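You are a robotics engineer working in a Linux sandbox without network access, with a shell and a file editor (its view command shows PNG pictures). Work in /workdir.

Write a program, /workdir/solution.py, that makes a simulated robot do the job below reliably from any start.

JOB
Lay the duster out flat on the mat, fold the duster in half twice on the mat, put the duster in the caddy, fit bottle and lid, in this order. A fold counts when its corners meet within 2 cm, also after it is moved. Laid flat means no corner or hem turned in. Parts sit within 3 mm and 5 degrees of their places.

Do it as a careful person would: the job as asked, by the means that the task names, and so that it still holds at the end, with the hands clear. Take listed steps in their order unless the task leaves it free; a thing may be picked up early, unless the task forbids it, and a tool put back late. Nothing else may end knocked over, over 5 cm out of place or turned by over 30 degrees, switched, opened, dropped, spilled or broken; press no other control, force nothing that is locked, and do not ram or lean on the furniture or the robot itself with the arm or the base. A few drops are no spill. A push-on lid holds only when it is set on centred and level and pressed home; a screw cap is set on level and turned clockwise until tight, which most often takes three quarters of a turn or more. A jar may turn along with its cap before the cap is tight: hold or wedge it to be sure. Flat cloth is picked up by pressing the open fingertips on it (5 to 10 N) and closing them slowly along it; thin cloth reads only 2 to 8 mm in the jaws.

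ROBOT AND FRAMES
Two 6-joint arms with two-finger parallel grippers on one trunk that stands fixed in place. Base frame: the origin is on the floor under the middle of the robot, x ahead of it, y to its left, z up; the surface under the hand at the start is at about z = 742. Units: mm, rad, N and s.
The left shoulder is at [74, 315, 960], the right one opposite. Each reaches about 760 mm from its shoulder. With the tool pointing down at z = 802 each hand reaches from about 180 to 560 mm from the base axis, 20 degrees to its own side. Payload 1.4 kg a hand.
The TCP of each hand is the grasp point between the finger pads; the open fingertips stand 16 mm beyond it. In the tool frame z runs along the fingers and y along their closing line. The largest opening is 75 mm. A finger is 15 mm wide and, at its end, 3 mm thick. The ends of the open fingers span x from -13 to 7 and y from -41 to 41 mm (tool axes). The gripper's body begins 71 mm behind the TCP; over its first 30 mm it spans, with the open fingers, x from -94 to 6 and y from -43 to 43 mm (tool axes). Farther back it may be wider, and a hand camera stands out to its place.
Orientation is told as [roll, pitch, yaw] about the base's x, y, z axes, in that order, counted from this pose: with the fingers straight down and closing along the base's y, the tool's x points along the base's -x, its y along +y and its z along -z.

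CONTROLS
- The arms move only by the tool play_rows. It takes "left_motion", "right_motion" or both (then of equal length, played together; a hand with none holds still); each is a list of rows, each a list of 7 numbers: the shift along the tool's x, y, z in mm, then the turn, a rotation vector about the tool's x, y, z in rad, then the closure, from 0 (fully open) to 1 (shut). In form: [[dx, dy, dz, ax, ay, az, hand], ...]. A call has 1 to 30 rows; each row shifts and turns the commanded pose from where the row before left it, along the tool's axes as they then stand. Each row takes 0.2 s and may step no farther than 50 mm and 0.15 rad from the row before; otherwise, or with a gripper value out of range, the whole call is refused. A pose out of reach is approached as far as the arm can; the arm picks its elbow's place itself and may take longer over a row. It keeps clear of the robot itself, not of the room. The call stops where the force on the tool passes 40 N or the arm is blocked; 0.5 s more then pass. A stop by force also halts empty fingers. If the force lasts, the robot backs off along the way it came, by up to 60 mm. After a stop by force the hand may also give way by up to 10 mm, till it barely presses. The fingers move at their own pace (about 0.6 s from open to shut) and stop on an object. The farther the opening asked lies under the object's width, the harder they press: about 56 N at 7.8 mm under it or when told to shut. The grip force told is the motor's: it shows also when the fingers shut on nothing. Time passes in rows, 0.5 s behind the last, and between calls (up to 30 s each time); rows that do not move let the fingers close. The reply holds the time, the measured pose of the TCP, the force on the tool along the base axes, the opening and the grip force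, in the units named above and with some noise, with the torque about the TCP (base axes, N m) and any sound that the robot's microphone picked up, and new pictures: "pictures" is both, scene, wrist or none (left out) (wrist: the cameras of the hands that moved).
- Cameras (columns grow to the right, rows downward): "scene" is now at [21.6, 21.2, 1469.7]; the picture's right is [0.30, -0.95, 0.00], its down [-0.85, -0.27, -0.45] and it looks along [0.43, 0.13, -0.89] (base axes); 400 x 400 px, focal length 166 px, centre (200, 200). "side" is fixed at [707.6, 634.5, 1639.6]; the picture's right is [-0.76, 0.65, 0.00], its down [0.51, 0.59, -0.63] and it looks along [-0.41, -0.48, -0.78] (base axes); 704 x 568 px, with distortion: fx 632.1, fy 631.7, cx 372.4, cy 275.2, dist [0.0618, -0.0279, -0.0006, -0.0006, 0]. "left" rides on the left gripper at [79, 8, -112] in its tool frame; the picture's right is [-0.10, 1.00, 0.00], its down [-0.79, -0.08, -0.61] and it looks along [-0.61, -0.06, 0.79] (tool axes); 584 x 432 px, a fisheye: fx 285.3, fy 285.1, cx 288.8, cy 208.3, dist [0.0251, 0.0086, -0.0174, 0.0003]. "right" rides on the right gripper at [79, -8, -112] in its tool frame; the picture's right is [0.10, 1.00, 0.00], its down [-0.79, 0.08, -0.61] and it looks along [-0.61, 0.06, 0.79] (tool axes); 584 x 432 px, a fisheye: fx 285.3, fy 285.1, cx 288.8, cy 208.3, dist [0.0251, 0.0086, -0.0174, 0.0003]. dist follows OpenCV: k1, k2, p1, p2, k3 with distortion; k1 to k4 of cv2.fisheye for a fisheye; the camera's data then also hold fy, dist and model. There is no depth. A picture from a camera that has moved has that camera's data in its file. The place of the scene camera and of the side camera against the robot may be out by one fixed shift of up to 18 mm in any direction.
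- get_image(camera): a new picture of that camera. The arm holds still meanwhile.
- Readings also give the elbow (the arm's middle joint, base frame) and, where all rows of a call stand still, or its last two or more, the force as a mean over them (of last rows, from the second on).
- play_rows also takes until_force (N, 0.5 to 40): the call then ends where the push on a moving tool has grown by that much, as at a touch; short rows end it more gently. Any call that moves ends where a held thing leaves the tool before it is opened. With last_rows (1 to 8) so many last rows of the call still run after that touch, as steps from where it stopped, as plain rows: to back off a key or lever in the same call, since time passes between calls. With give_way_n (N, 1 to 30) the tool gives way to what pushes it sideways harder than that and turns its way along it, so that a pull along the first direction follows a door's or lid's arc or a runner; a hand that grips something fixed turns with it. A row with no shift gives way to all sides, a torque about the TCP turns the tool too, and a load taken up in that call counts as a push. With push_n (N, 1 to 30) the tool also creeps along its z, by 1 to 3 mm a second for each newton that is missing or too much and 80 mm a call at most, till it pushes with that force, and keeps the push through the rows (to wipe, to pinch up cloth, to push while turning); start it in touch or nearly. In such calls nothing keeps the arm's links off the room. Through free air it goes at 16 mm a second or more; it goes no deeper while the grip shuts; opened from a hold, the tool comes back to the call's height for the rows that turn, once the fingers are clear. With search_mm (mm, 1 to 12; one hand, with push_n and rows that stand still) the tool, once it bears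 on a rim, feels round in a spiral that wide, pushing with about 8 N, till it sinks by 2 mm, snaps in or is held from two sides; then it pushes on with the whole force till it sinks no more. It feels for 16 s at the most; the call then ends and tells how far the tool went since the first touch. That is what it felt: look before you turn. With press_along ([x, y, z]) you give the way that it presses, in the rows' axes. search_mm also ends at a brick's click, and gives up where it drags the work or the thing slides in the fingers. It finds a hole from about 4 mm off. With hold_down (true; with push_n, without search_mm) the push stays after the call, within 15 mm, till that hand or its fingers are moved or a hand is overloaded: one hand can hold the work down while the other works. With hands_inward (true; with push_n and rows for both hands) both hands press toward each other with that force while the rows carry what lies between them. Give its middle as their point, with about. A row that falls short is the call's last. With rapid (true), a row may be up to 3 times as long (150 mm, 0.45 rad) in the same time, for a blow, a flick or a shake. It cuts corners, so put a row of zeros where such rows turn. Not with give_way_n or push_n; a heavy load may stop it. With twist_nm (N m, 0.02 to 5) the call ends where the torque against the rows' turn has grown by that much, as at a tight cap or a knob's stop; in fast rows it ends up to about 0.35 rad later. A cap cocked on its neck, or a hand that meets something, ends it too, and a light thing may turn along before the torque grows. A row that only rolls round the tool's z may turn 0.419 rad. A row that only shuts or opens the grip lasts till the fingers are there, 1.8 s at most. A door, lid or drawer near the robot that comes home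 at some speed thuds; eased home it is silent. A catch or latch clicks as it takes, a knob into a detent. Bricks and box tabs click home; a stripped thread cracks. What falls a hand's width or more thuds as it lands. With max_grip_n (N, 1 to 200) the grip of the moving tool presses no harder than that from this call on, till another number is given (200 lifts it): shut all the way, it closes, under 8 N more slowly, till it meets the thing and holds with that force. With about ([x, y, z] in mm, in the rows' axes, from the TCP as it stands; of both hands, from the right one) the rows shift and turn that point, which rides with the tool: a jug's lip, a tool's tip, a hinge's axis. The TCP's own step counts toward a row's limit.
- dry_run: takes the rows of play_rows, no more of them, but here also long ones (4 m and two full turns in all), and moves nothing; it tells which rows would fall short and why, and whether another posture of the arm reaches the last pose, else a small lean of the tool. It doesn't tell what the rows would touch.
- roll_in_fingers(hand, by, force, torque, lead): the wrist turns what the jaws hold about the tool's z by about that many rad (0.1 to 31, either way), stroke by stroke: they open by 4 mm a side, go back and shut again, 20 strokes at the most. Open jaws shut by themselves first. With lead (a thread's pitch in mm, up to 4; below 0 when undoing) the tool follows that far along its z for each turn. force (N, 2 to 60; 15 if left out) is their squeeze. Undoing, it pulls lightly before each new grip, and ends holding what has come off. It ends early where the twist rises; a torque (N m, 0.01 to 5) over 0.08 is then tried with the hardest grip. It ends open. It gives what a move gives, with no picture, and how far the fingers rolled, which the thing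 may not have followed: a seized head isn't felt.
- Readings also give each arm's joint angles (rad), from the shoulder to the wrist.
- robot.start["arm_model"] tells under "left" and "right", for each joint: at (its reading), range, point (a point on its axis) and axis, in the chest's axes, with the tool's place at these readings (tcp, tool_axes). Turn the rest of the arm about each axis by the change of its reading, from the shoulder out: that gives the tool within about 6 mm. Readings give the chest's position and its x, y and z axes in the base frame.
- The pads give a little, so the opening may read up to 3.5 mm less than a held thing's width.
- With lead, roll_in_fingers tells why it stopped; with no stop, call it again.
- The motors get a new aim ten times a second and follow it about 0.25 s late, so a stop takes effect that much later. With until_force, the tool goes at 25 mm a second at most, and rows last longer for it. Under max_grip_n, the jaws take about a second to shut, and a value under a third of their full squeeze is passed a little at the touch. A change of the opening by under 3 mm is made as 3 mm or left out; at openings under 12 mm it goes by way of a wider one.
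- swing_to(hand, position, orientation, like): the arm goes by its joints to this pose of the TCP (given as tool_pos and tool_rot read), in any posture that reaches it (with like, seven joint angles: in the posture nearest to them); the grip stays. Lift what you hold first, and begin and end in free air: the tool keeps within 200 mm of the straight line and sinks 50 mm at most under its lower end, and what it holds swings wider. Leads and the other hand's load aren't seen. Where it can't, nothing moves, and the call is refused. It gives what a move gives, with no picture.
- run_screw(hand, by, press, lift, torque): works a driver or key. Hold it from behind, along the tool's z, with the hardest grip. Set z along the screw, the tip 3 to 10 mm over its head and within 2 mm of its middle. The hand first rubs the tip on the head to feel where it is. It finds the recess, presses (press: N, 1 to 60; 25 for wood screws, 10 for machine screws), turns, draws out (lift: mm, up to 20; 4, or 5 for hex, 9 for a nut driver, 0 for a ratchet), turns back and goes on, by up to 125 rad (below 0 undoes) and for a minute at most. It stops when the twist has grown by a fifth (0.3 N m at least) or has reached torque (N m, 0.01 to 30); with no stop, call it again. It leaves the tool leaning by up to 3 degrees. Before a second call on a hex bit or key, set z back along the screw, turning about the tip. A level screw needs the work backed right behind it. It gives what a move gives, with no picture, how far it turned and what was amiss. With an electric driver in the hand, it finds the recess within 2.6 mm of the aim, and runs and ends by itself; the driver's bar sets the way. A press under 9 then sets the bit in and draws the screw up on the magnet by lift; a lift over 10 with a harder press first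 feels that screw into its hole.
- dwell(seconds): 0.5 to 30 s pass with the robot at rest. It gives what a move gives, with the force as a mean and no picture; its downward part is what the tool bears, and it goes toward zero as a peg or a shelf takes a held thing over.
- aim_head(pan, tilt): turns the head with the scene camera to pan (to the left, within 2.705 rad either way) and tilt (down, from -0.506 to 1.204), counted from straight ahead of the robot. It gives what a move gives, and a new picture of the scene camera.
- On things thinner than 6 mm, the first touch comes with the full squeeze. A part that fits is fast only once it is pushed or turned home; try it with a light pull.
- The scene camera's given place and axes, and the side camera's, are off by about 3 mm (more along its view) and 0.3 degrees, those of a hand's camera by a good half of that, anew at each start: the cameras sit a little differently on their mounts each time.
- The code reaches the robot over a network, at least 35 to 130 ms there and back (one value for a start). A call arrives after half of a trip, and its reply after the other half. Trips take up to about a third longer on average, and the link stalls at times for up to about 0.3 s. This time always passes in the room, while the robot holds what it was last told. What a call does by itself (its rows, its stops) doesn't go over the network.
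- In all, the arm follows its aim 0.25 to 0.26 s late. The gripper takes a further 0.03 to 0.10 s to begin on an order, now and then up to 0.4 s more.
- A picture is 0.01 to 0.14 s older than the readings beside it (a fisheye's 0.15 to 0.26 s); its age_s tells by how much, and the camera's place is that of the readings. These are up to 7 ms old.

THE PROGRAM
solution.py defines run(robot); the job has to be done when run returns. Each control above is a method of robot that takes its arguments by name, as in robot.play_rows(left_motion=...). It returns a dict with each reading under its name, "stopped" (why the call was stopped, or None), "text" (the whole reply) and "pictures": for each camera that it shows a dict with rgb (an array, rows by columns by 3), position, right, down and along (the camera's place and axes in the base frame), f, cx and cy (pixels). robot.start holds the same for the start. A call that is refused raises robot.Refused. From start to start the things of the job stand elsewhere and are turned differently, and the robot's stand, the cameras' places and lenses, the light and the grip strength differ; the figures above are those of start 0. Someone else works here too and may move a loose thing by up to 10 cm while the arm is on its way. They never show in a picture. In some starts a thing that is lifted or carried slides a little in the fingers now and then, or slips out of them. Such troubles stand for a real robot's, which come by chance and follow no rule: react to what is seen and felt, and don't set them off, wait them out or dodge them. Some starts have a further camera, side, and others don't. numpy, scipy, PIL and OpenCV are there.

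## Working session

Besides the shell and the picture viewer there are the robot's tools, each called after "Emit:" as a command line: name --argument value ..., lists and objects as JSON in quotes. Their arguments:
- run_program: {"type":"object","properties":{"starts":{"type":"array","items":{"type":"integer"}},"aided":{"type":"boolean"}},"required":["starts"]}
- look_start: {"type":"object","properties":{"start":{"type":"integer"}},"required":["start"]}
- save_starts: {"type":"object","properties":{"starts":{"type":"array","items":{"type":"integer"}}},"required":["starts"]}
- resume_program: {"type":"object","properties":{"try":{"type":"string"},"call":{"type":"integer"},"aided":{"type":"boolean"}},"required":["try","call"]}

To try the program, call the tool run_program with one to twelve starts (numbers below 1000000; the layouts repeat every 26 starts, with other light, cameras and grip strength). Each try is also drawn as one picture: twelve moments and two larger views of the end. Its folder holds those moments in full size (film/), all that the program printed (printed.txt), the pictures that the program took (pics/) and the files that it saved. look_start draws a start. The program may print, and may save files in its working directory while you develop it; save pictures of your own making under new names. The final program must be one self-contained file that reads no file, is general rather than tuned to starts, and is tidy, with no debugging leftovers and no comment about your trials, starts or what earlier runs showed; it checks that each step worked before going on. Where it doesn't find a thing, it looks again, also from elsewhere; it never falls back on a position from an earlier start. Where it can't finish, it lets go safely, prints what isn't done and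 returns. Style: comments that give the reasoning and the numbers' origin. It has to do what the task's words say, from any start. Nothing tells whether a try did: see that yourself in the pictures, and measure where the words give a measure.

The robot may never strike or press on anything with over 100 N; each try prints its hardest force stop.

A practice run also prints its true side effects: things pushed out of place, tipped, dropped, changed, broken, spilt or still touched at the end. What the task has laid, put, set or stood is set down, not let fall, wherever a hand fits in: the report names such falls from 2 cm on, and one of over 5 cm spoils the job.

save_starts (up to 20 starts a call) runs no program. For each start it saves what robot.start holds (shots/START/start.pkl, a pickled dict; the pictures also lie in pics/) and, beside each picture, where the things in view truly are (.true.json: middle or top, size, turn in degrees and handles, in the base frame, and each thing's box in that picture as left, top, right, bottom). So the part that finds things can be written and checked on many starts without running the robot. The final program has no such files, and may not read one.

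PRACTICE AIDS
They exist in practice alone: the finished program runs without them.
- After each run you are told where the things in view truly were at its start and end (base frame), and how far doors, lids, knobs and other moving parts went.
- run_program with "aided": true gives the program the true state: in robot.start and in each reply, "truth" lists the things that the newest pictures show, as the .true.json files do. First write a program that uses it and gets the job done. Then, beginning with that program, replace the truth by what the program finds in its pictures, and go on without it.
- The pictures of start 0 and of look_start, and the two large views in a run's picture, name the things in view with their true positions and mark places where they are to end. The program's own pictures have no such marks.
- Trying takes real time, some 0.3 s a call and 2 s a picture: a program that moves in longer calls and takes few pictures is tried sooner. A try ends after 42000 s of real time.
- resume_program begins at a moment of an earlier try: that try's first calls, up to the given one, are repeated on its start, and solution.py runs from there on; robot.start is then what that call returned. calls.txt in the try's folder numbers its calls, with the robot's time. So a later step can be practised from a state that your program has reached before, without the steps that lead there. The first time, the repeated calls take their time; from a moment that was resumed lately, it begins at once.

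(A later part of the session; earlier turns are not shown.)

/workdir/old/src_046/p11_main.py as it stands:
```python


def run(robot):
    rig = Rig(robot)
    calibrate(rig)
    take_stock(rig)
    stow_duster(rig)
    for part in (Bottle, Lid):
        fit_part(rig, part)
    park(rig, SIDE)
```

```bash
cd /workdir && cat src/dev.py && cat e19.py && cat e19r.py && cat src/p11_main.py
```

```text
# ---- development only ----
import pickle, os, time
DEV = dict(views=[], truth=None, t=0, calls=0, log=[], rig=None)
def say(*a):
    s = ' '.join(np.array2string(np.asarray(x), precision=1, suppress_small=True) if isinstance(x, np.ndarray) else ('%.2f' % x if isinstance(x, float) else str(x)) for x in a)
    with open('dev.txt', 'a') as f: f.write('[%d %.0fs] %s\n' % (DEV['calls'], DEV['t'], s))
class TimeUp(BaseException): pass
class Spy:
    def __init__(s, robot): s.r = robot; s.start = robot.start; s.Refused = robot.Refused; DEV['truth'] = robot.start.get('truth')
    def __getattr__(s, n):
        f = getattr(s.r, n)
        def g(**k):
            if DEV['t'] > DEV.get('limit', 1e9): raise TimeUp()
            r = f(**k); DEV['calls'] += 1; DEV['t'] = r.get('t', DEV['t'])
            if r.get('truth'):
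                old = {t['name'] + ('T' if 'top' in t else ''): t for t in DEV['truth'] or []}
                old.update({t['name'] + ('T' if 'top' in t else ''): t for t in r['truth']}); DEV['truth'] = list(old.values())
            if r.get('stopped'): say('STOPPED', r['stopped'], '|', r.get('text','')[:0])
            if 'sound' in r.get('text', '') or 'heard' in r.get('text', ''): say('SOUND', [l for l in r['text'].split('\n') if 'sound' in l or 'heard' in l])
            return r
        return g
def truth(name, top=False):
    for t in DEV['truth'] or []:
        if t['name'] == name and ('top' in t) == top: return t
def keep(view, label=''):
    d = {k: (np.packbits(v) if k == 'covered' else v) for k, v in view.__dict__.items() if k not in ('smooth', 'share', 'rgb')}
    os.makedirs('views', exist_ok=True); n = len(DEV['views']); DEV['views'].append(0)
    cv2.imwrite('views/%03d.png' % n, view.rgb[:, :, ::-1])
    pickle.dump((d, label, DEV['truth'], DEV['calls'], DEV['rig'] and DEV['rig'].mat and DEV['rig'].mat.__dict__), open('views/%03d.pkl' % n, 'wb'))
    du = truth('duster')
    say('view', n, label, getattr(view, 'hand', ''), getattr(view, 'support', ''), *([view.surprise * [1, 1, 1, 57, 57, 57]] if hasattr(view, 'surprise') else []), *([np.array(du['own_corners']).astype(int).tolist(), du['lies_open']] if du else []))
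    return view
_look = Rig.look
def _look2(self, hand, *a, **k):
    DEV['rig'] = self
    import sys
    v=_look(self, hand, *a, **k); v.hand=hand; v.width=self.arms[hand].width
    return keep(v, sys._getframe(1).f_code.co_name.replace('<listcomp>','look_at'))
Rig.look = _look2
def side_view(rig, label='side'):
    if 'side' in rig.robot.start['pictures'] or DEV.get('side'): return keep(View(rig.robot.get_image(camera='side')['pictures']['side']), label)
def _flat(o):
    if isinstance(o, Spy): return None
    if type(o).__name__ in globals() and hasattr(o, '__dict__'): return ('__obj__', type(o).__name__, _flat(o.__dict__))
    if isinstance(o, dict): return {k: _flat(v) for k, v in o.items()}
    if isinstance(o, (list, tuple)): return type(o)(_flat(v) for v in o)
    return o
def _unflat(o):
    if isinstance(o, tuple) and len(o) == 3 and isinstance(o[0], str) and o[0] == '__obj__':
        x = object.__new__(globals()[o[1]]); x.__dict__.update(_unflat(o[2])); return x
    if isinstance(o, dict): return {k: _unflat(v) for k, v in o.items()}
    if isinstance(o, (list, tuple)): return type(o)(_unflat(v) for v in o)
    return o
def save_state(obj, name):
    pickle.dump((_flat(obj), DEV['truth']), open('state_%s.pkl' % name, 'wb')); say('STATE', name)
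def load_state(path, robot):
    obj, DEV['truth'] = pickle.load(open(path, 'rb')); obj = _unflat(obj); getattr(obj, 'rig', obj).robot = robot; getattr(obj, 'rig', obj).chance = np.random.default_rng(0); return obj
try: DEV['var']=int(os.getcwd().split('start')[-1].split('_')[0])
except Exception: DEV['var']=0
def offset(rig):
    return at(rig.mat.centre-np.array(truth('mat',True)['top'][:2]),0)
def own(rig):
    return np.array(truth('duster')['own_corners'])+offset(rig)
def dev_pinch(rig,grips,shifts):
    for h,g in grips.items():
        c=g.spot or Spot(g.stance.tips,None); d=np.linalg.norm(own(rig)[:,:2]-c.tip[:2]-shifts[h][:2],axis=1) if truth('duster') else np.zeros(1)
        say('PINCH',h,type(c).__name__,c.tip,'q',float(getattr(c,'quality',0)),'angle',float(getattr(c,'angle',0)),'own',int(d.argmin()),float(d.min()),'bite',g.bite,'draw',g.draw,'cost',float(g.cost),'yaw',int(np.degrees(wrap(g.stance.yaw))),'pitch',g.stance.pitch,'shift',shifts[h],'err',rig.arms[h].tips()-g.stance.tips-shifts[h],'F',rig.arms[h].force)
def dev_look(rig,hands,label):
    if not DEV.get('looks',1): return
    for h in hands:
        v=View(rig.robot.get_image(camera=h)['pictures'][h]); a=rig.arms[h]; a.calibration.correct(v,a.read,a.q,a.lag(),None); v.hand=h; v.width=a.width
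        keep(v,label); say('  tips',h,a.tips(),'w',a.width)
    if label in ('hang','draped','carried','inside','tent','shaken','unshaken') and not side_view(rig,label+'_side'):
        keep(View(rig.robot.get_image(camera='scene')['pictures']['scene']),label+'_scene')
def gaps(rig):
    c=own(rig); return np.array([np.linalg.norm(c[i]-c[j]) for i,j in ((0,1),(1,2),(2,3),(3,0),(0,2),(1,3))])
def dev_fold(rig,duster,box,stray):
    if 'plan' in DEV and box.half.max()<110 and rig.mat.outside(box.centre)<0: dev_at(DEV['plan'],'after',[])
    say('FOLD size',2*box.half,'at',box.centre,'yaw',box.yaw,'stray',float(stray.min()),float(stray.max()),'spread',duster.spread,*(['gaps',gaps(rig),'top',truth('duster')['top_z'],'open',truth('duster')['lies_open']] if truth('duster') else []))
def dev_part(rig,hand,part):
    rig.look(hand,learn=False); dev_parts(rig)
def dev_parts(rig):
    if truth('caddy'):
        c=Square(truth('caddy',True)['top'],np.radians(truth('caddy',True)['yaw']+90),0)
        say('  TRUE', *[x for n in ('polish bottle','caddy lid') for x in (n,c.local(truth(n)['centre']),truth(n)['foot_top_z'],truth(n)['yaw'],truth(n)['tilt'])],'caddy',truth('caddy')['centre'],truth('caddy')['yaw'])
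def dev_round(rig,duster):
    n=DEV['round']=DEV.get('round',-1)+1
    du=truth('duster')
    say('ROUND',n,'spread',duster.spread,*(['true',du['lies_open'],'top',du['top_z'],'gaps',gaps(rig)] if du else []),'unseen',duster.unseen,[round(float(c.quality),2) for c in duster.corners[:4]])

def dev_at(p,label,hands,*more):
    rig=p.rig; dev_look(rig,hands,'near')
    if label in ('lifted','top','laid') and DEV.get('looks',1): side_view(rig,label+'_side')
    if not truth('duster'): return
    loc=lambda c: np.c_[(c[...,:2]-p.origin)@p.way,(c[...,:2]-p.origin)@p.across,c[...,2]-MAT_Z].round().astype(int).tolist()
    if label=='before': DEV['ids']=np.argsort(own(rig)[:,:2]@p.way); DEV['plan']=p
    ids=DEV['ids']; a,b=rig.arms[p.first],rig.arms[p.second]
    say('AT',label,'moving',ids[:2].tolist(),loc(own(rig)[ids[:2]]),'static',loc(own(rig)[ids[2:]]),'A',loc(a.tips()[None]),'B',loc(b.tips()[None]),'w',a.width,b.width,'F',(a.force.round().tolist(),b.force.round().tolist()) if label in('top','laid') else '',*[loc(m[None]) if isinstance(m,np.ndarray) and m.shape==(3,) else m for m in more])
def dev_packet(rig,box,label,hands):
    dev_look(rig,hands,'near')
    if DEV.get('looks',1) and label!='carried': side_view(rig,label+'_side') or hands or dev_look(rig,['right'],'near')
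    if truth('duster'):
        c=own(rig); tips=rig.arms['right'].tips()
        if label=='before': DEV['order']=np.argsort(c[:,2]); DEV['hand']=np.sign(cross2(box.axes[0],c.mean(0)[:2]-box.centre))
        u=box.axes[0] if label in ('before','held','after') else along(heading(tips-c.mean(0))+DEV['hand']*0.55)
        d=c[DEV['order']]-c[DEV['order'][0]]
        say('PK',label,'(short,inward,z)',np.c_[d[:,:2]@u,-DEV['hand']*d[:,:2]@left_of(u),d[:,2]].round().astype(int).tolist()[1:],'at',c.mean(0),'max',gaps(rig).max(),'head',heading(u),'tips',tips,'w',rig.arms['right'].width)

DEV['V']={}
def dev_pk(rig, label, hands, u):
    dev_look(rig, hands, 'near')
    if DEV.get('looks',1): side_view(rig, label + '_side')
    if not truth('duster'): return
    c = own(rig)
    if label == 'before': DEV['order'] = np.argsort(c[:, 2])
    d = c[DEV['order']] - c[DEV['order'][0]]
    say('PK', label, '(along,left,z)', np.c_[d[:, :2] @ u, d[:, :2] @ left_of(u), d[:, 2]].round().astype(int).tolist()[1:], 'at', at(rig.caddy.local(c.mean(0)), c[:, 2].mean()), 'max', gaps(rig).max(), 'open', truth('duster')['lies_open'], 'top', truth('duster')['top_z'], 'tips', rig.arms['right'].tips(), 'w', rig.arms['right'].width)
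_run, _put, _in, _fold0 = run, put_away, lies_in_caddy, folded
VARS = [dict(bite=72), dict(bite=62), dict(roll=1), dict(bite=72), dict(bite=62), dict(bite=54)]
def put_away(rig, packet):
    n = DEV['n'] = DEV.get('n', -1) + 1
    V = DEV['V'] = VARS[(DEV['var'] + 2 * n) % len(VARS)]; say('VARIANT', V)
    if V.get('roll'): dev_pk(rig, 'before', [], -packet.axes[1])
    return (put_away_roll if V.get('roll') else _put)(rig, packet)
def lies_in_caddy(rig, way):
    seen = _in(rig, way); good = gaps(rig).max() < 24; say('VERDICT seen', seen, 'true', gaps(rig).max())
    return good
def folded(duster, way, folds):
    box = _fold0(duster, way, folds)
    if box is None and folds == 2 and gaps(DEV['rig']).max() < 40: say('ACCEPTED by truth'); return duster.rectangle(way)
    return box
def run(robot):
    DEV['limit'] = 950
    try: _run(Spy(robot))
    except TimeUp: say('TIME UP')
def put_away_roll(rig, packet):
    """Takes the folded duster by the roll of its last fold, and trails it round and over the caddy's rim.

    Hanging free it would droop and lose its shape, so its tail stays down all the way."""
    park(rig, ["left"])
    locate_caddy(rig)
    dev_packet(rig, packet, 'before', []) #DEV
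    hand, caddy, out = "right", rig.caddy, packet.axes[0]
    way = min([*caddy.axes, *-caddy.axes], key=lambda axis: axis[1])
    twist = wrap(heading(way) - heading(out))
    # One finger stands on the mat before the roll and is drawn to the other, so that it gathers every layer.
    spot = Spot(packet.place((packet.half[0], 0)), out, raised=True)
    grip = min(grips_at(rig, hand, spot, -26 * out, -out, 70, drawn=True, layers=4), default=None,
               key=lambda g: g.cost + 2 * max(abs(wrap(g.stance.yaw + twist)) - 1.6, 0))
    if grip is None or not pinch(rig, {hand: grip}, lift=16):
        raise Failed("the hand got no hold on the folded duster")
    dev_packet(rig, packet, 'held', [hand]) #DEV
    # Pulled sideways by its edge, a square turns about a point 120 mm behind that; cloth lags by a seventh.
    stance = rig.arms[hand].stance
    pivot = stance.tips[:2] - 120 * out
    ahead = np.clip(cross2(caddy.centre - pivot, way) / cross2(out, way), 0, 140) if abs(twist) > 0.3 else 0
    path = [(pivot + min(1.5 * share, 1) * ahead * out + 120 * along(heading(out) + 1.17 * share**1.5 * twist), share**1.5 * twist)
            for share in np.linspace(0.1, 1, 10)]
    turned = (path[-1][0] - caddy.centre) @ way + RIM_HALF
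    aside = path[-1][0] - caddy.centre - (turned - RIM_HALF) * way
    path += [(caddy.centre + (past - RIM_HALF) * way + aside * ramp(past, 40, min(turned, 0)), twist)
             for past in np.linspace(turned, 128, 14)[1:]]
    legs = []
    for place, turn_so_far in path:
        past = (place - caddy.centre) @ way + RIM_HALF
        foremost = past + DUSTER / 4 * abs(np.sin(twist - turn_so_far))
        z = min(np.interp(foremost, (-130, -40), (772, 832)), np.interp(past, (35, 80, 105, 128), (832, 786, 766, 758)))
        legs.append(({hand: Stance(at(place, z), wrist_yaw(hand, place, stance.yaw + turn_so_far))}, 14))
    if DEV.get('stages'): #DEV
        for part in (legs[:5], legs[5:10], legs[10:13], legs[13:15], legs[15:17], legs[17:19], legs[19:21]): rig.line(*part); dev_packet(rig, packet, 'carried', [hand]) #DEV
        legs = legs[21:] #DEV
    rig.line(*legs, still=1)
    dev_packet(rig, packet, 'inside', [hand]) #DEV
    if hand not in holding(rig):
        raise Failed("the duster slipped out of the jaws")
    rig.rub({hand: at(0 * way, 3)}, {hand: 26}, 0, 3)
    rise(rig, [hand])
    return way




# ----------------------------------------------------------------------------
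# The job
# ----------------------------------------------------------------------------

def get_ready(rig):
    for last in (False, False, True):
        try:
            calibrate(rig)
            return take_stock(rig)
        except Failed as failure:
            if last:
                raise
            print("while getting ready:", failure)


def close_caddy(rig):
    """The lid passes close by the bottle, so that is looked at once more."""
    fit_part(rig, Lid)
    if not any(is_fitted(rig, Bottle) for _ in range(3)):
        fit_part(rig, Bottle)


def run(robot):
    rig = Rig(robot)
    steps = [("find the things", get_ready),
             ("lay the duster flat, fold it twice and put it in the caddy", stow_duster),
             ("fit the bottle", lambda rig: fit_part(rig, Bottle)),
             ("fit the lid", close_caddy)]
    for index, (_, step) in enumerate(steps):
        try:
            step(rig)
        except (Failed, robot.Refused) as failure:
            print("Stopped: %s. Not done: %s." % (failure, "; ".join(name for name, _ in steps[index:])))
            return retreat(rig)
    park(rig, SIDE)
    print("The job is done.")
```

```bash
cd /workdir && cat src/p04_looking.py src/p06_cloth_sight.py && sed -n 1,200p src/p02_camera.py
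```

```text
# ----------------------------------------------------------------------------
# Looking
# ----------------------------------------------------------------------------

def scene_view(rig, target):
    """A picture from the head, turned to the target."""
    pan = np.clip(heading(target), -2.7, 2.7)
    tilt = np.clip(np.arctan2(1470 - MAT_Z, norm(target[:2]) - 20), 0, 1.2)   # the head is at z = 1470
    return View(rig.take(rig.robot.aim_head(pan=float(pan), tilt=float(tilt)))["pictures"]["scene"])


def find_mat(view):
    """The mat in a picture from the head, or None."""
    for part in blobs(view.blue(), 300):
        points = view.on_plane(np.argwhere(part)[:, ::-1], MAT_Z)[:, :2]
        centre, size, angle = cv2.minAreaRect(points.astype(np.float32))
        if np.abs(np.array(size) / (2 * MAT_HALF) - 1).max() > 0.15:
            continue
        border = view.on_plane(mat_border(view), MAT_Z)
        first = np.r_[centre, wrap(np.radians(angle), np.pi / 2)]
        border = border[np.abs(Square(first[:2], first[2], MAT_HALF).outside(border)) < 25]
        if len(border) > 60:
            fit = least_squares(lambda x: Square(x[:2], x[2], MAT_HALF).outside(border), first,
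                                loss="soft_l1", f_scale=3, x_scale=[1, 1, 0.005]).x
            return Square(fit[:2], fit[2], MAT_HALF)
    return None


def viewpoint(rig, hand, points, distance, unlike=(), divide=None):
    """A pose from which the hand's camera sees these points steeply and past its shut fingers.

    With `divide`, the arm keeps to its own side of that y, for the other's sake."""
    offset, mount = hand_camera(hand)
    points, now = np.reshape(points, (-1, 3)), rig.angles(hand)
    centre, best = points.mean(0), (np.inf, None)
    home, rng = bearing(hand, centre), rig.chance
    for _ in range(5000):
        rot = turn(rng.uniform(-0.2, 1.0) * at(along(home - np.pi / 2), 0)) @ \
            facing(home + rng.uniform(-2.0, 2.0), rng.uniform(-0.7, 0.3))
        sight = rot @ mount @ unit([rng.uniform(-0.6, 0.6), rng.uniform(-0.5, -0.1), 1])
        eye = centre - sight * distance * rng.uniform(0.85, 1.2)
        p = eye - rot @ offset
        if sight[2] > -0.7 or not reaches(hand, p, rot):
            continue
        c = (points - eye) @ rot @ mount
        radius = np.hypot(c[:, 0], c[:, 1]) + 1e-9
        uv = (289, 208) + 285 * c[:, :2] * (np.arctan2(radius, c[:, 2]) / radius)[:, None]
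        seen = (uv[:, 1] > 12) & (np.hypot(*(uv - (289, 208)).T) < 275) & ~behind_gripper(uv, 0)
        q = inverse(hand, p, rot)[0]
        cost = 8 * (1 - seen.mean()) + 3 * (1 + sight[2]) + abs(norm(eye - centre) / distance - 1)
        cost += 0.1 * np.abs(q - now).max() + sum(max(0.0, 1.5 - norm(eye - v.p) / 100) for v in unlike)
        if cost >= best[0]:
            continue
        shape = balls(hand, q)
        if divide is None:
            apart = gap(shape, balls(OTHER[hand], rig.angles(OTHER[hand])))
        else:
            apart = 2 * (SIDE[hand] * (shape[:, 1] - divide) - shape[:, 3]).min()
        if apart > 30 and rig.room_gap(hand, q) > 20:
            best = cost, (p, rot)
    if best[1] is None:
        raise Failed("the %s hand finds no place to look from" % hand)
    return best[1]


def park(rig, hands, still=0):
    goals = {hand: rest_stance(hand) for hand in hands
             if norm(rig.arms[hand].goal[0] - rest_stance(hand).pose(hand)[0]) > 1}
    if goals:
        rig.swing(goals, still)


def look_at(rig, hands, points, distance, unlike=()):
    """Moves these empty hands to good viewpoints and takes a picture with each."""
    divide = float(np.clip(np.mean(points, axis=0)[1], -20, 80)) if len(hands) == 2 else None
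    poses = {hand: viewpoint(rig, hand, points, distance, unlike, divide) for hand in hands}
    for hand in hands:
        rig.arms[hand].closure = 1.0
    rig.swing(poses, still=3)
    return [rig.look(hand) for hand in hands]


def spread_over(square, z, count=5):
    grid = np.linspace(-1, 1, count)
    return np.array([at(square.place(square.half * np.array([a, b])), z) for a in grid for b in grid])


def leaflet_boxes(mat, foot):
    """The leaflet stands 50 mm or more behind the job's things; it is 265 mm high and leans back by 30 degrees."""
    return {"leaflet up to %d" % top: (Square(mat.place((foot + behind + 500, 0)), mat.yaw, 500), top)
            for behind, top in ((40, 780.0), (64, 830.0), (92, 1010.0))}


def calibrate(rig):
    """Finds the mat, then lets each hand see it from several sides until its pictures hold no surprise."""
    park(rig, SIDE, still=1)
    for target in ((430, 50), (430, 300), (430, -250), (700, 0)):
        rig.mat = find_mat(scene_view(rig, np.array(target, float)))
        if rig.mat is not None:
            break
    else:
        raise Failed("the mat was not found")
    # Until the things are found, the hands keep above the tallest of them, the bottle.
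    rig.room = {"things": (Square(rig.mat.centre, 0, 2000), 846.0), **leaflet_boxes(rig.mat, MAT_HALF)}
    seen, agreed = [], dict.fromkeys(SIDE, 0)
    for _ in range(6):
        seen = seen[-4:] + look_at(rig, SIDE, spread_over(rig.mat, MAT_Z), 430, unlike=seen)
        for hand, view in zip(SIDE, seen[-2:]):
            if view.support < 100 or (agreed[hand] and norm(view.surprise[:3]) > 16):
                rig.arms[hand].calibration, agreed[hand] = Calibration(hand), 0
            else:
                agreed[hand] += 1
        if min(agreed.values()) >= 2:
            break
    else:
        raise Failed("the hands do not see the mat's edges")
    # The head's camera may be out by 18 mm. That now shows as a shift of both arms'
    # bases; moving the mat instead keeps the sums about reach right.
    shift = np.mean([arm.calibration.mean[24:26] for arm in rig.arms.values()], axis=0)
    rig.mat.centre -= shift
    for arm in rig.arms.values():
        arm.calibration.mean[24:26] -= shift
        arm.goal = arm.pose()


# ----------------------------------------------------------------------------
# Seeing the duster
# ----------------------------------------------------------------------------

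DUSTER = 295.0          # its side, as it measures when flat
CLOTH_Z = MAT_Z + 2     # where its hems lie


def borders(mask, origin):
    """The outer border of each part of a map: anticlockwise, a point to each mm."""
    contours, _ = cv2.findContours(mask.astype(np.uint8), cv2.RETR_EXTERNAL, cv2.CHAIN_APPROX_NONE)
    for contour in sorted(contours, key=cv2.contourArea, reverse=True):
        if cv2.contourArea(contour) < 300:
            break
        points = ndimage.gaussian_filter1d(contour[:, 0, ::-1] + origin, 1.0, axis=0, mode="wrap")
        if np.sum(cross2(points, np.roll(points, -1, axis=0))) < 0:
            points = points[::-1]
        points = np.vstack([points, points[:1]])
        way = np.r_[0, np.cumsum(np.linalg.norm(np.diff(points, axis=0), axis=1))]
        yield np.c_[tuple(np.interp(np.arange(0, way[-1]), way, points[:, k]) for k in (0, 1))]


class Spot:
    """A point of the duster's outline, the way out of the cloth there, and where it was seen from.

    A `raised` one, such as a fold's edge, is placed only roughly by a single picture."""

    def __init__(self, tip, out, eye=None, raised=False):
        self.tip, self.out, self.eye, self.raised = at(tip, CLOTH_Z), out, eye, raised


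class Corner(Spot):
    """A point that juts out of the duster's outline."""

    def __init__(self, border, index, eye):
        steps, ways, feet, self.runs, self.hems = np.arange(1, 200), [], [], [], []
        for side in (1, -1):
            edge = border[(index + side * steps) % len(border)]
            foot, way = edge[4:24].mean(0), unit(edge[14:24].mean(0) - edge[4:14].mean(0))
            straight = (np.abs(cross2(way, edge - foot)) < 2 + 0.08 * steps) & ((edge - foot) @ way > 0.9 * steps - 20)
            self.runs.append(int(np.argmin(np.r_[straight, False])))
            self.hems.append(edge)
            ways.append(way)
            feet.append(foot)
        self.ways = ways    # along its two hems; the cloth is on the first one's left and the second one's right
        self.angle = float(np.arccos(np.clip(ways[0] @ ways[1], -1, 1)))
        super().__init__(border[index], unit([ways[0][1] - ways[1][1], ways[1][0] - ways[0][0]] - ways[0] - ways[1]), eye)
        self.apex = feet[0] + ways[0] * cross2(feet[1] - feet[0], ways[1]) / max(cross2(ways[0], ways[1]), 0.1)
        self.blunt = norm(self.apex - border[index])
        self.creases = 0.0

    def hem_spot(self, hem, distance):
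        edge = self.hems[hem]
        way = unit(edge[distance + 20] - edge[distance - 20])
        return Spot(edge[distance], left_of(way) * (1 if hem else -1), self.eye)

    def rate(self):
        """0 to 1: how much it looks like a true corner that lies free.

        Those are square, sharp, smooth, and their hems run straight for a while.
        A fold that meets a hem looks much the same, but shows a crease or a round tip."""
        square = 0.25 + 0.75 * min(ramp(self.angle, 2.3, 1.75), 0.5 + 0.5 * ramp(self.angle, 0.8, 1.25))
        sharp = 0.3 + 0.7 * ramp(self.blunt * np.sin(self.angle / 2), 5.5, 2.5)
        free = 0.25 + 0.45 * ramp(min(self.runs), 20, 60) + 0.3 * ramp(max(self.runs), 40, 130)
        self.quality = square * sharp * free * (0.45 + 0.55 * ramp(self.creases, 0.05, 0.02))


class Sighting:
    """The duster in one picture, as a map of the mat's plane with 1 mm to a cell."""

    def __init__(self, view, centre, half):
        cells = np.arange(-half, half + 1.0)
        grid = np.stack(np.meshgrid(centre[0] + cells, centre[1] + cells, [CLOTH_Z], indexing="ij"), -1)[:, :, 0]
        uv = view.project(grid).reshape(len(cells), len(cells), 2).astype(np.float32)

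        def mapped(image):
            return cv2.remap(image.astype(np.float32), uv, None, cv2.INTER_LINEAR)

        self.origin, inside = grid[0, 0, :2], view.inside(uv)
        self.cloth = inside & (mapped(view.yellowness()) > 0.11)
        self.hidden = ~inside | (mapped(view.covered & ~view.yellow() & ~view.blue()) > 0.5)
        self.hidden &= ndimage.binary_dilation(ndimage.binary_erosion(self.hidden, iterations=3), iterations=4)
        self.blind = ndimage.binary_dilation(self.hidden, iterations=4)
        self.cloth = ndimage.binary_fill_holes(self.cloth)
        shade = cv2.GaussianBlur(np.log(mapped(view.smooth[..., :2].sum(2)) + 10), (0, 0), 1.5)
        slope = np.hypot(*np.gradient(shade))
        within = ndimage.binary_erosion(self.cloth, iterations=6)
        self.corners = []
        for border in borders(self.cloth, self.origin):
            ahead, behind = np.roll(border, -14, axis=0) - border, border - np.roll(border, 14, axis=0)
            bend = np.arctan2(cross2(behind, ahead), np.sum(behind * ahead, axis=1))
            for index in np.flatnonzero((bend > 0.5) & (bend == ndimage.maximum_filter1d(bend, 25, mode="wrap"))):
                if self.blind[self.cell(border[(index + np.arange(-10, 11)) % len(border)])].any():
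                    continue
                corner = Corner(border, index, view.p)
                near = within & (np.linalg.norm(grid - corner.tip, axis=2) < 42)
                corner.creases = float(np.percentile(slope[near], 95)) if near.any() else 1.0
                corner.rate()
                self.corners.append(corner)

    def cell(self, points):
        index = np.clip(np.round(np.asarray(points)[..., :2] - self.origin).astype(int), 0, len(self.cloth) - 1)
        return index[..., 0], index[..., 1]


def meeting(eyes, points):
    """Where the rays from the eyes through the points pass nearest to each other, and by how much they miss."""
    across = [np.eye(3) - np.outer(*[unit(p - eye)] * 2) for eye, p in zip(eyes, points)]
    spot = np.linalg.solve(sum(across) + 1e-9 * np.eye(3), sum(a @ eye for a, eye in zip(across, eyes)))
    return spot, 2 * max(norm(a @ (spot - eye)) for a, eye in zip(across, eyes))


class Duster:
    """What one or two pictures tell of the duster: outline, area and corners."""

    def __init__(self, views, centre, half=MAT_HALF + 90):
        sightings = [Sighting(view, centre, half) for view in views]
        # A raised part hides some mat behind it, but another piece for each camera.
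        mask = np.any([s.cloth for s in sightings], axis=0) & np.all([s.cloth | s.blind for s in sightings], axis=0)
        parts = blobs(mask, 2500)
        if not parts:
            raise Failed("the duster was not found")
        first, last, self.eye = sightings[0], sightings[-1], views[0].p
        self.border = next(borders(parts[0], first.origin))
        self.spread = parts[0].sum() / DUSTER**2
        self.centre = np.argwhere(parts[0]).mean(0) + first.origin
        self.unseen = int(np.sum(first.blind[first.cell(self.border)] & last.blind[last.cell(self.border)]))
        self.corners, left_over = [], sorted(last.corners if last is not first else [], key=lambda c: -c.quality)
        for corner in sorted(first.corners, key=lambda c: -c.quality):
            for twin in left_over:
                spot, miss = meeting((corner.eye, twin.eye), (corner.tip, twin.tip))
                if miss < 6 and MAT_Z - 10 < spot[2] < MAT_Z + 50 and corner.out @ twin.out > 0.7:
                    left_over.remove(twin)
                    corner.tip, corner.out = spot, unit(corner.out + twin.out)
                    # What stands off the mat mostly has other layers under it.
                    corner.quality = (corner.quality + twin.quality) / 2 * (0.5 + 0.5 * ramp(spot[2], 775, 752))
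                    break
            else:
                corner.quality *= 0.9 if last is first or last.blind[last.cell(corner.tip)] else 0.4
            self.corners.append(corner)
        for corner in left_over:
            corner.quality *= 0.9 if first.blind[first.cell(corner.tip)] else 0.4
        self.corners = [c for c in self.corners + left_over
                        if np.linalg.norm(self.border - c.tip[:2], axis=1).min() < 22]
        self.corners.sort(key=lambda c: -c.quality)

    def rectangle(self, way):
        """The rectangle that its outline follows best, with its first axis nearest to this direction."""
        centre, size, angle = cv2.minAreaRect(self.border.astype(np.float32))
        turns = int(np.round(wrap(heading(way) - np.radians(angle)) / (np.pi / 2)))
        first = np.r_[centre, np.radians(angle) + turns * np.pi / 2, np.roll(size, turns) / 2]
        x = least_squares(lambda x: Square(x[:2], x[2], x[3:]).outside(self.border), first,
                          loss="soft_l1", f_scale=2, x_scale=[1, 1, 0.01, 1, 1]).x
        return Square(x[:2], x[2], x[3:])

    def tips(self, box):
        """The points of its outline that reach farthest toward the corners of this rectangle."""
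        return np.array([self.border[np.argmax(self.border @ way)] for way in Square((0, 0), box.yaw, 1).corners()])

    def bulge(self, a, b):
        """How far the outline strays from the straight line between two of its points."""
        i, j = sorted(int(np.argmin(np.linalg.norm(self.border - p[:2], axis=1))) for p in (a, b))
        arcs = self.border[i:j + 1], np.vstack([self.border[j:], self.border[:i + 1]])
        return min(float(np.abs(cross2(unit((b - a)[:2]), arc - a[:2])).max()) for arc in arcs)


# ----------------------------------------------------------------------------
# Cameras and colours
# ----------------------------------------------------------------------------

class View:
    """One picture with its lens and its place."""

    def __init__(self, picture):
        self.rgb = np.asarray(picture["rgb"])
        self.p = np.array(picture["position"], float)
        axes = np.array([picture["right"], picture["down"], picture["along"]], float)
        self.rot = Rotation.from_matrix(axes.T).as_matrix()
        self.focal = np.array([picture["f"], picture.get("fy", picture["f"])], float)
        self.centre = np.array([picture["cx"], picture["cy"]], float) - 0.5   # pixel middles are whole numbers here
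        self.fisheye = np.array(picture["dist"][:4]) if picture.get("model") == "fisheye" else None
        self.smooth = cv2.GaussianBlur(self.rgb.astype(np.float32), (0, 0), 0.7)
        # Shares of red, green and blue don't depend on the light; the 20 calms the noise in the dark.
        self.share = self.smooth / (self.smooth.sum(2, keepdims=True) + 20)

    def _stretch(self, theta):
        return 1 + sum(k * theta ** (2 * i + 2) for i, k in enumerate(self.fisheye))

    def rays(self, uv):
        """Unit rays of pixels, in the camera's axes."""
        m = (np.reshape(uv, (-1, 2)) - self.centre) / self.focal
        radius = np.maximum(np.hypot(*m.T), 1e-9)
        theta = np.arctan(radius)
        if self.fisheye is not None:
            for _ in range(8):
                theta = radius / self._stretch(theta)
        return np.c_[m * (np.sin(theta) / radius)[:, None], np.cos(theta)]

    def project(self, points):
        c = (np.reshape(points, (-1, 3)) - self.p) @ self.rot
        radius = np.maximum(np.hypot(c[:, 0], c[:, 1]), 1e-9)
        theta = np.minimum(np.arctan2(radius, c[:, 2]), 1.4)
        out = np.tan(theta) if self.fisheye is None else theta * self._stretch(theta)
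        return c[:, :2] * (out / radius)[:, None] * self.focal + self.centre

    def on_plane(self, uv, z):
        d = self.rays(uv) @ self.rot.T
        return self.p + d * ((z - self.p[2]) / np.minimum(d[:, 2], -0.02))[:, None]

    def inside(self, uv, border=3):
        """In the frame and, for a fisheye, in its image circle (radius about 305 px)."""
        rows, cols = self.rgb.shape[:2]
        ok = np.all((uv >= border) & (uv <= np.array([cols, rows]) - 1 - border), axis=-1)
        return ok & (np.linalg.norm(uv - self.centre, axis=-1) < 300 - border)

    # The mat has about 0.3 more blue than red in its shares, the bluish-grey table under 0.08.
    def blue(self):
        r, g, b = np.moveaxis(self.share, 2, 0)
        return (b - r > 0.16) & (b - g > 0.07)

    def yellowness(self):
        """About 0.3 on the duster, 0 on anything grey, below 0 on the mat and the lid."""
        r, g, b = np.moveaxis(self.share, 2, 0)
        return np.minimum(r, g) - b - np.maximum(r - g - 0.1, 0)

    def yellow(self):
        return self.yellowness() > 0.11

    def cyan(self):
        """0 to 1. Of its excess of blue over red, the mat has about 0.44 in green too, the bottle 0.16 more."""
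        r, g, b = np.moveaxis(self.share, 2, 0)
        hue, blue = (g - r) / np.maximum(b - r, 0.01), self.blue()
        mat = np.median(hue[blue]) if blue.sum() > 5000 else 0.44
        return ramp(hue - mat, 0.03, 0.13) * ramp(b - r, 0.09, 0.2) * (hue < 0.85)

    def ridges(self):
        """Thin bright lines stand out here, by about 0.17 for the caddy's rim."""
        shade = np.log(self.rgb.sum(2, dtype=np.float32) + 30)
        return cv2.GaussianBlur(shade, (0, 0), 0.8) - cv2.GaussianBlur(shade, (0, 0), 2.5)

    def red(self):
        r, g, b = np.moveaxis(self.share, 2, 0)
        return (r - g > 0.10) & (g - b < 0.06)

    def grey(self):
        return np.ptp(self.share, axis=2) < 0.12


def hand_camera(hand):
    """Place and axes of a hand's camera in its tool frame, as the task gives them."""
    s = SIDE[hand]
    axes = np.array([[-0.10 * s, 1.0, 0.0], [-0.79, -0.08 * s, -0.61], [-0.61, -0.06 * s, 0.79]])
    return np.array([79.0, 8.0 * s, -112.0]), Rotation.from_matrix(axes.T).as_matrix()


def behind_gripper(uv, width):
    """Which pixels of a hand's picture its own gripper may hide (outline read off the pictures)."""
    across, v = np.abs(uv[..., 0] - 290), uv[..., 1]
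    inner = width * 0.98   # the fingertips part by about 2 px for each mm of opening
    finger = (v > 155) & (across > 0.85 * inner - 8) & (across < inner + 14 + (v - 155) * (0.6 + width / 220))
    return finger | ((v > 285) & (across < 215))


def sample(image, uv):
    return ndimage.map_coordinates(image, [uv[..., 1], uv[..., 0]], order=1, mode="nearest")


def blobs(mask, least):
    """The connected parts of a mask with at least so many pixels, largest first."""
    count, labels, stats, _ = cv2.connectedComponentsWithStats(mask.astype(np.uint8))
    order = sorted(range(1, count), key=lambda i: -stats[i, cv2.CC_STAT_AREA])
    return [labels == i for i in order if stats[i, cv2.CC_STAT_AREA] >= least]


def outline(mask, step=2):
    """Points on the outer border of a mask, with their outward normals."""
    contours, _ = cv2.findContours(mask.astype(np.uint8), cv2.RETR_EXTERNAL, cv2.CHAIN_APPROX_NONE)
    uv = np.vstack([c[::step, 0] for c in contours] + [np.zeros((0, 2))]).astype(float)
    soft = cv2.GaussianBlur(mask.astype(np.float32), (0, 0), 2.5)
    normal = -np.c_[sample(cv2.Sobel(soft, -1, 1, 0), uv), sample(cv2.Sobel(soft, -1, 0, 1), uv)]
    return uv, normal / (np.linalg.norm(normal, axis=1, keepdims=True) + 1e-9)


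def sharpen_edge(image, uv, normal):
    """Moves border points along their normals to where `image` rises most."""
    steps = np.arange(-3.5, 4.6, 0.5)
    profile = sample(image, uv[:, None] + steps[:, None] * normal[:, None])
    rise = np.maximum(np.diff(profile, axis=1), 0) ** 2
    return uv + normal * ((rise @ (steps[1:] - 0.25)) / (rise.sum(1) + 1e-9))[:, None]


class Square:
    """A level square, such as the mat or the caddy's rim; with two halves, a rectangle."""

    def __init__(self, centre, yaw, half):
        self.centre, self.yaw, self.half = np.array(centre[:2], float), float(yaw), np.array(half, float)
        self.axes = np.array([along(yaw), along(yaw + np.pi / 2)])

    def local(self, points):
        return (np.asarray(points)[..., :2] - self.centre) @ self.axes.T

    def place(self, local):
        return self.centre + np.asarray(local, float) @ self.axes

    def outside(self, points):
        """How far points lie outside the nearest side (below 0 inside)."""
        return (np.abs(self.local(points)) - self.half).max(-1)

    def distance(self, points):
        return np.linalg.norm(np.maximum(np.abs(self.local(points)) - self.half, 0), axis=-1)

    def nearest(self, point, margin):
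        """The place nearest to the point that lies this far inside."""
        play = np.maximum(self.half - margin, 0)
        return self.place(np.clip(self.local(point), -play, play))

    def room(self, points, way):
        """How far the foremost of these points is from the side that lies in this direction."""
        axis = np.argmax(np.abs(self.axes @ way))
        return float(self.half[axis] - (self.local(points)[:, axis] * np.sign(self.axes[axis] @ way)).max())

    def side_of(self, points):
        """0 to 3 for the side that each point lies at."""
        q = self.local(points)
        return np.where(np.abs(q[:, 0]) > np.abs(q[:, 1]), 2 * (q[:, 0] < 0), 1 + 2 * (q[:, 1] < 0))

    def corners(self):
        return self.place(self.half * np.array([[-1, -1], [1, -1], [1, 1], [-1, 1]]))


def mat_border(view):
    """Pixels where the blue mat meets the bare table, to a fraction of a pixel."""
    blue = cv2.morphologyEx(view.blue().astype(np.uint8), cv2.MORPH_OPEN, np.ones((3, 3)))
    parts = blobs(blue, 0.003 * blue.size)
    if not parts:
        return np.zeros((0, 2))
    uv, normal = outline(np.any(parts, axis=0), 2 if view.fisheye is not None else 1)
    beyond, within, red = uv + 4 * normal, uv - 4 * normal, view.smooth[..., 0]
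    ok = view.inside(beyond) & (sample(view.grey().astype(np.float32), beyond) > 0.9)
    ok &= sample(red, beyond) > 1.35 * sample(red, within) + 5   # the table is lighter, the gripper darker
    return sharpen_edge(0.6 * red + 0.4 * view.smooth[..., 1], uv[ok], normal[ok])


def border_misfit(square, z, rays, p, rot):
    """About how many radians each ray misses the square's nearest side by, and its point."""
    d = rays @ rot.T
    dive = np.minimum(d[:, 2], -0.05)
    length = (z - p[2]) / dive
    points = p + d * length[:, None]
    crossing = np.sum(d[:, :2] * square.axes[square.side_of(points) % 2], axis=1)
    return square.outside(points) / length * -dive / np.hypot(dive, crossing), points
```

```bash
cd /workdir && ls; grep -l -i "apex" e*.py; cat e15.py | head -50
```

```text
av.py
build.sh
caldata.pkl
cz.py
e1.py
e10.py
e11.py
e12.py
e13.py
e14.py
e15.py
e17.py
e17b.py
e18.py
e18x.py
e19.py
e19all.py
e19r.py
e2.py
e20.py
e3.py
e4.py
e5.py
e6.py
e7.py
e8.py
e9.py
ed.py
f1.py
f2.py
f3.py
fk.py
hs.py
hv.py
hw.py
hx.py
kin.py
ld.py
lg.sh
lib.py
lr.sh
mock.py
mont.py
mot0.py
mres.py
old
pics
pv.py
q
rc.py
rr.py
runs
rv.py
shots
show_truth.py
sm.py
solution.py
src
start0
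t1.py
t10.py
t11.py
t12.py
t13.py
t14.py
t15.py
t16.py
t17.py
t18.py
t19.py
t2.py
t20.py
t21.py
t22.py
t23.py
t24.py
t25.py
t26.py
t27.py
t28.py
t29.py
t3.py
t30.py
t31.py
t32.py
t33.py
t34.py
t35.py
t36.py
t37.py
t38.py
t39.py
t4.py
t40.py
t41.py
t42.py
t43.py
t44.py
t45.py
t46.py
t47.py
t48.py
t49.py
t5.py
t50.py
t51.py
t52.py
t53.py
t54.py
t55.py
t56.py
t57.py
t58.py
t59.py
t6.py
t60.py
t61.py
t7.py
t70.py
t71.py
t72.py
t73.py
t8.py
t80.py
t9.py
tr.py
v
vis.py
vw.py
vw2.py
def claim():
    for n in range(99):
        try: os.mkdir('/workdir/q/%d' % n); return n
        except FileExistsError: pass
def resumed(robot, path, span):
    rig = load_state(path, robot); rig.take(robot.start); DEV['rig'] = rig; DEV['t'] = robot.start['t']; DEV['limit'] = DEV['t']+span
    DEV['side'] = not os.getcwd().startswith('/tmp/mock'); return rig
def run(robot):
    robot = Spy(robot)
    try:
        rig = resumed(robot, '/workdir/runs/015_start50/state_1_147.pkl', 170)
        for h, a in rig.arms.items(): a.anchor(); a.closure = 1.; a.grip = None; rig.fall_into_step(h)
        DEV['once'] = 1
        stow_duster(rig); say('DONE duster')
    except TimeUp: say('TIME UP')
if os.getcwd().startswith('/tmp/mock'):
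    standing_corner = lambda view, guess, *a: guess
    _folded = folded
    def folded(d, way, folds):
        b = _folded(d, way, 1)
        if folds == 2: return Square((420, 20), heading(way), (72, 72))
        return Square((445, 100), heading(way), (72, 147))
    find_again = lambda *a: np.zeros(3)
```

```bash
cd /workdir && cat e18.py; echo -------; cat e18x.py; echo ------; cat runs/046*/dev.txt | grep -E "PK |VAR" | cut -c1-220; ls runs | tail -20
```

```text
def claim():
    for n in range(99):
        try: os.mkdir('/workdir/q/%d' % n); return n
        except FileExistsError: pass
def resumed(robot, path, span):
    rig = load_state(path, robot); rig.take(robot.start); DEV['rig'] = rig; DEV['t'] = robot.start['t']; DEV['limit'] = DEV['t']+span
    DEV['side'] = not os.getcwd().startswith('/tmp/mock'); return rig
def run(robot):
    robot = Spy(robot)
    try:
        rig = resumed(robot, '/workdir/runs/015_start50/state_1_147.pkl', 170)
        for h, a in rig.arms.items(): a.anchor(); a.closure = 1.; a.grip = None; rig.fall_into_step(h)
        DEV['once'] = 1
        stow_duster(rig); say('DONE duster')
    except TimeUp: say('TIME UP')
if os.getcwd().startswith('/tmp/mock'):
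    standing_corner = lambda view, guess, *a: guess
    _folded = folded
    def folded(d, way, folds):
        b = _folded(d, way, 1)
        if folds == 2: return Square((420, 20), heading(way), (72, 72))
        return Square((445, 100), heading(way), (72, 147))
    find_again = lambda *a: np.zeros(3)
def pk(rig, label, hands, u, side=True):
    dev_look(rig, hands, 'near')
    if side: side_view(rig, label + '_side')
    c = own(rig)
    if label == 'before': DEV['order'] = np.argsort(c[:, 2])
    d = c[DEV['order']] - c[DEV['order'][0]]
    if u is None: u = unit((rig.arms['right'].tips() - c.mean(0))[:2])
    say('PK', label, '(along,left,z)', np.c_[d[:, :2] @ u, d[:, :2] @ left_of(u), d[:, 2]].round().astype(int).tolist()[1:], 'at', at(rig.caddy.local(c.mean(0)), c[:, 2].mean()), 'head', heading(u), 'max', gaps(rig).max(), 'open', truth('duster')['lies_open'], 'top', truth('duster')['top_z'], 'tips', rig.arms['right'].tips(), 'w', rig.arms['right'].width)
def put_away(rig, packet):
    V = DEV.get('V', {})
    rig.swing({'left': rest_stance('left')})
    if not DEV.get('located'): locate_caddy(rig)
    hand, caddy = "right", rig.caddy
    out = unit(packet.axes[0] - packet.axes[1])
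    pk(rig, 'before', [], out)
    spot = Spot(packet.place((packet.half - 3) * (1, -1)), out, raised=True)
    bite = V.get('bite', 52)
    grips = grips_at(rig, hand, spot, (8 - bite / 2) * out, -out, bite, drawn=True, layers=4)
    if not grips or not pinch(rig, {hand: grips[0]}, lift=16):
        raise Failed("the hand got no hold on the folded duster")
    pk(rig, 'held', [hand], out)
    st = rig.arms[hand].stance
    entry, end = caddy.centre + (-V.get('d', 55), RIM_HALF), caddy.centre + V.get('end', (58, -68))
    far, near = norm(entry - st.tips[:2]), norm(end - entry)
    tail, legs, top = st.tips[:2] - 125 * out, [], V.get('top', 815)
    for past in np.r_[np.linspace(-far, 0, 7)[1:], np.linspace(0, near, 11)[1:]]:
        place = entry + past * (unit(end - entry) if past > 0 else unit(entry - st.tips[:2]))
        u = unit(place - tail); tail = place - 125 * u
        z = min(np.interp(past, (-90, -30), (765, top)), np.interp(past - near, (-130, -60, -25, 0), (top, 790, 772, 760)))
        lean = min(np.interp(past + far, (0, 50), (0, V.get('lean', .7))), np.interp(past - near, (-110, -15), (V.get('lean', .7), 0)))
        legs.append(({hand: Stance(at(place, z), wrist_yaw(hand, place, st.yaw + wrap(heading(u) - heading(out)))).swung(-lean * u)}, 12))
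    cuts = V.get('cuts', [6, 10, 13])
    for a, b in zip([0] + cuts, cuts + [99]):
        rig.line(*legs[a:b], still=1); pk(rig, 'at%d' % b, [], None)
    rig.rub({hand: at(-6 * u, 0)}, {hand: 22}, 0, 3)
    rise(rig, [hand]); pk(rig, 'free', [hand], u)
    return -caddy.axes[1]
-------
def pk(rig, label, hands, u, side=True):
    dev_look(rig, hands, 'near')
    if side: side_view(rig, label + '_side')
    c = own(rig)
    if label == 'before': DEV['order'] = np.argsort(c[:, 2])
    d = c[DEV['order']] - c[DEV['order'][0]]
    if u is None: u = unit((rig.arms['right'].tips() - c.mean(0))[:2])
    say('PK', label, '(along,left,z)', np.c_[d[:, :2] @ u, d[:, :2] @ left_of(u), d[:, 2]].round().astype(int).tolist()[1:], 'at', at(rig.caddy.local(c.mean(0)), c[:, 2].mean()), 'head', heading(u), 'max', gaps(rig).max(), 'open', truth('duster')['lies_open'], 'top', truth('duster')['top_z'], 'tips', rig.arms['right'].tips(), 'w', rig.arms['right'].width)
def put_away(rig, packet):
    V = DEV.get('V', {})
    rig.swing({'left': rest_stance('left')})
    if not DEV.get('located'): locate_caddy(rig)
    hand, caddy = "right", rig.caddy
    out = unit(packet.axes[0] - packet.axes[1])
    pk(rig, 'before', [], out)
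    spot = Spot(packet.place((packet.half - 3) * (1, -1)), out, raised=True)
    bite = V.get('bite', 52)
    grips = grips_at(rig, hand, spot, (8 - bite / 2) * out, -out, bite, drawn=True, layers=4)
    if not grips or not pinch(rig, {hand: grips[0]}, lift=16):
        raise Failed("the hand got no hold on the folded duster")
    pk(rig, 'held', [hand], out)
    st = rig.arms[hand].stance
    entry, end = caddy.centre + (-V.get('d', 55), RIM_HALF), caddy.centre + V.get('end', (58, -68))
    far, near = norm(entry - st.tips[:2]), norm(end - entry)
    tail, legs, top = st.tips[:2] - 125 * out, [], V.get('top', 815)
    for past in np.r_[np.linspace(-far, 0, 7)[1:], np.linspace(0, near, 11)[1:]]:
        place = entry + past * (unit(end - entry) if past > 0 else unit(entry - st.tips[:2]))
        u = unit(place - tail); tail = place - 125 * u
        z = min(np.interp(past, (-90, -30), (765, top)), np.interp(past - near, (-130, -60, -25, 0), (top, 790, 772, 760)))
        lean = min(np.interp(past + far, (0, 50), (0, V.get('lean', .7))), np.interp(past - near, (-110, -15), (V.get('lean', .7), 0)))
        legs.append(({hand: Stance(at(place, z), wrist_yaw(hand, place, st.yaw + wrap(heading(u) - heading(out)))).swung(-lean * u)}, 12))
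    cuts = V.get('cuts', [6, 10, 13])
    for a, b in zip([0] + cuts, cuts + [99]):
        rig.line(*legs[a:b], still=1); pk(rig, 'at%d' % b, [], None)
    rig.rub({hand: at(-6 * u, 0)}, {hand: 22}, 0, 3)
    rise(rig, [hand]); pk(rig, 'free', [hand], u)
    return -caddy.axes[1]
------
[61 379s] PK before (along,left,z) [[-7, -21, 1], [1, 1, 3], [0, -6, 9]] at [-120.5  392.4  746.2] head -1.01 max 23.62 open 0.27 top 762.00 tips [ 430.4 -228.2 1040.4] w 0.00
[70 391s] PK held (along,left,z) [[-1, -26, -1], [1, 1, 3], [11, -11, 7]] at [-118.3  387.4  746.2] head -1.01 max 26.72 open 0.24 top 778.00 tips [405.  -39.2 757.4] w 2.80
[72 396s] PK at6 (along,left,z) [[4, -26, -1], [1, 1, 3], [12, -13, 7]] at [-58.5 241.1 746.2] head -1.56 max 27.46 open 0.22 top 820.00 tips [ 383.2 -196.8  811.7] w 2.80
[74 398s] PK at10 (along,left,z) [[5, -31, -1], [0, 1, 3], [11, -17, 4]] at [-32.  176.4 745.5] head -1.40 max 32.82 open 0.23 top 821.00 tips [ 432.8 -262.8  812.9] w 2.80
[76 401s] PK at13 (along,left,z) [[-19, -37, -21], [5, -4, 3], [-8, -26, -10]] at [-33.5  90.1 794. ] head -1.11 max 48.02 open 0.22 top 804.00 tips [ 461.1 -314.2  785.1] w 2.80
[78 403s] PK at99 (along,left,z) [[11, -47, -1], [0, -1, 4], [16, -34, 7]] at [-33.5  74.4 748.5] head -0.99 max 48.11 open 0.26 top 775.00 tips [ 496.8 -357.4  761.4] w 2.80
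[82 406s] PK free (along,left,z) [[15, -45, -1], [0, -1, 3], [19, -33, 7]] at [-33.8  75.6 748.2] head -1.09 max 47.39 open 0.28 top 771.00 tips [ 498.8 -358.7  855.1] w 21.70
039_start50
040_start50
041_start50
042_start50
043_start50
044_start50
045_start50
046_start50
047_start62
047_start63
047_start64
047_start65
047_start66
047_start67
047_start68
047_start69
047_start70
047_start71
047_start72
047_start73
```

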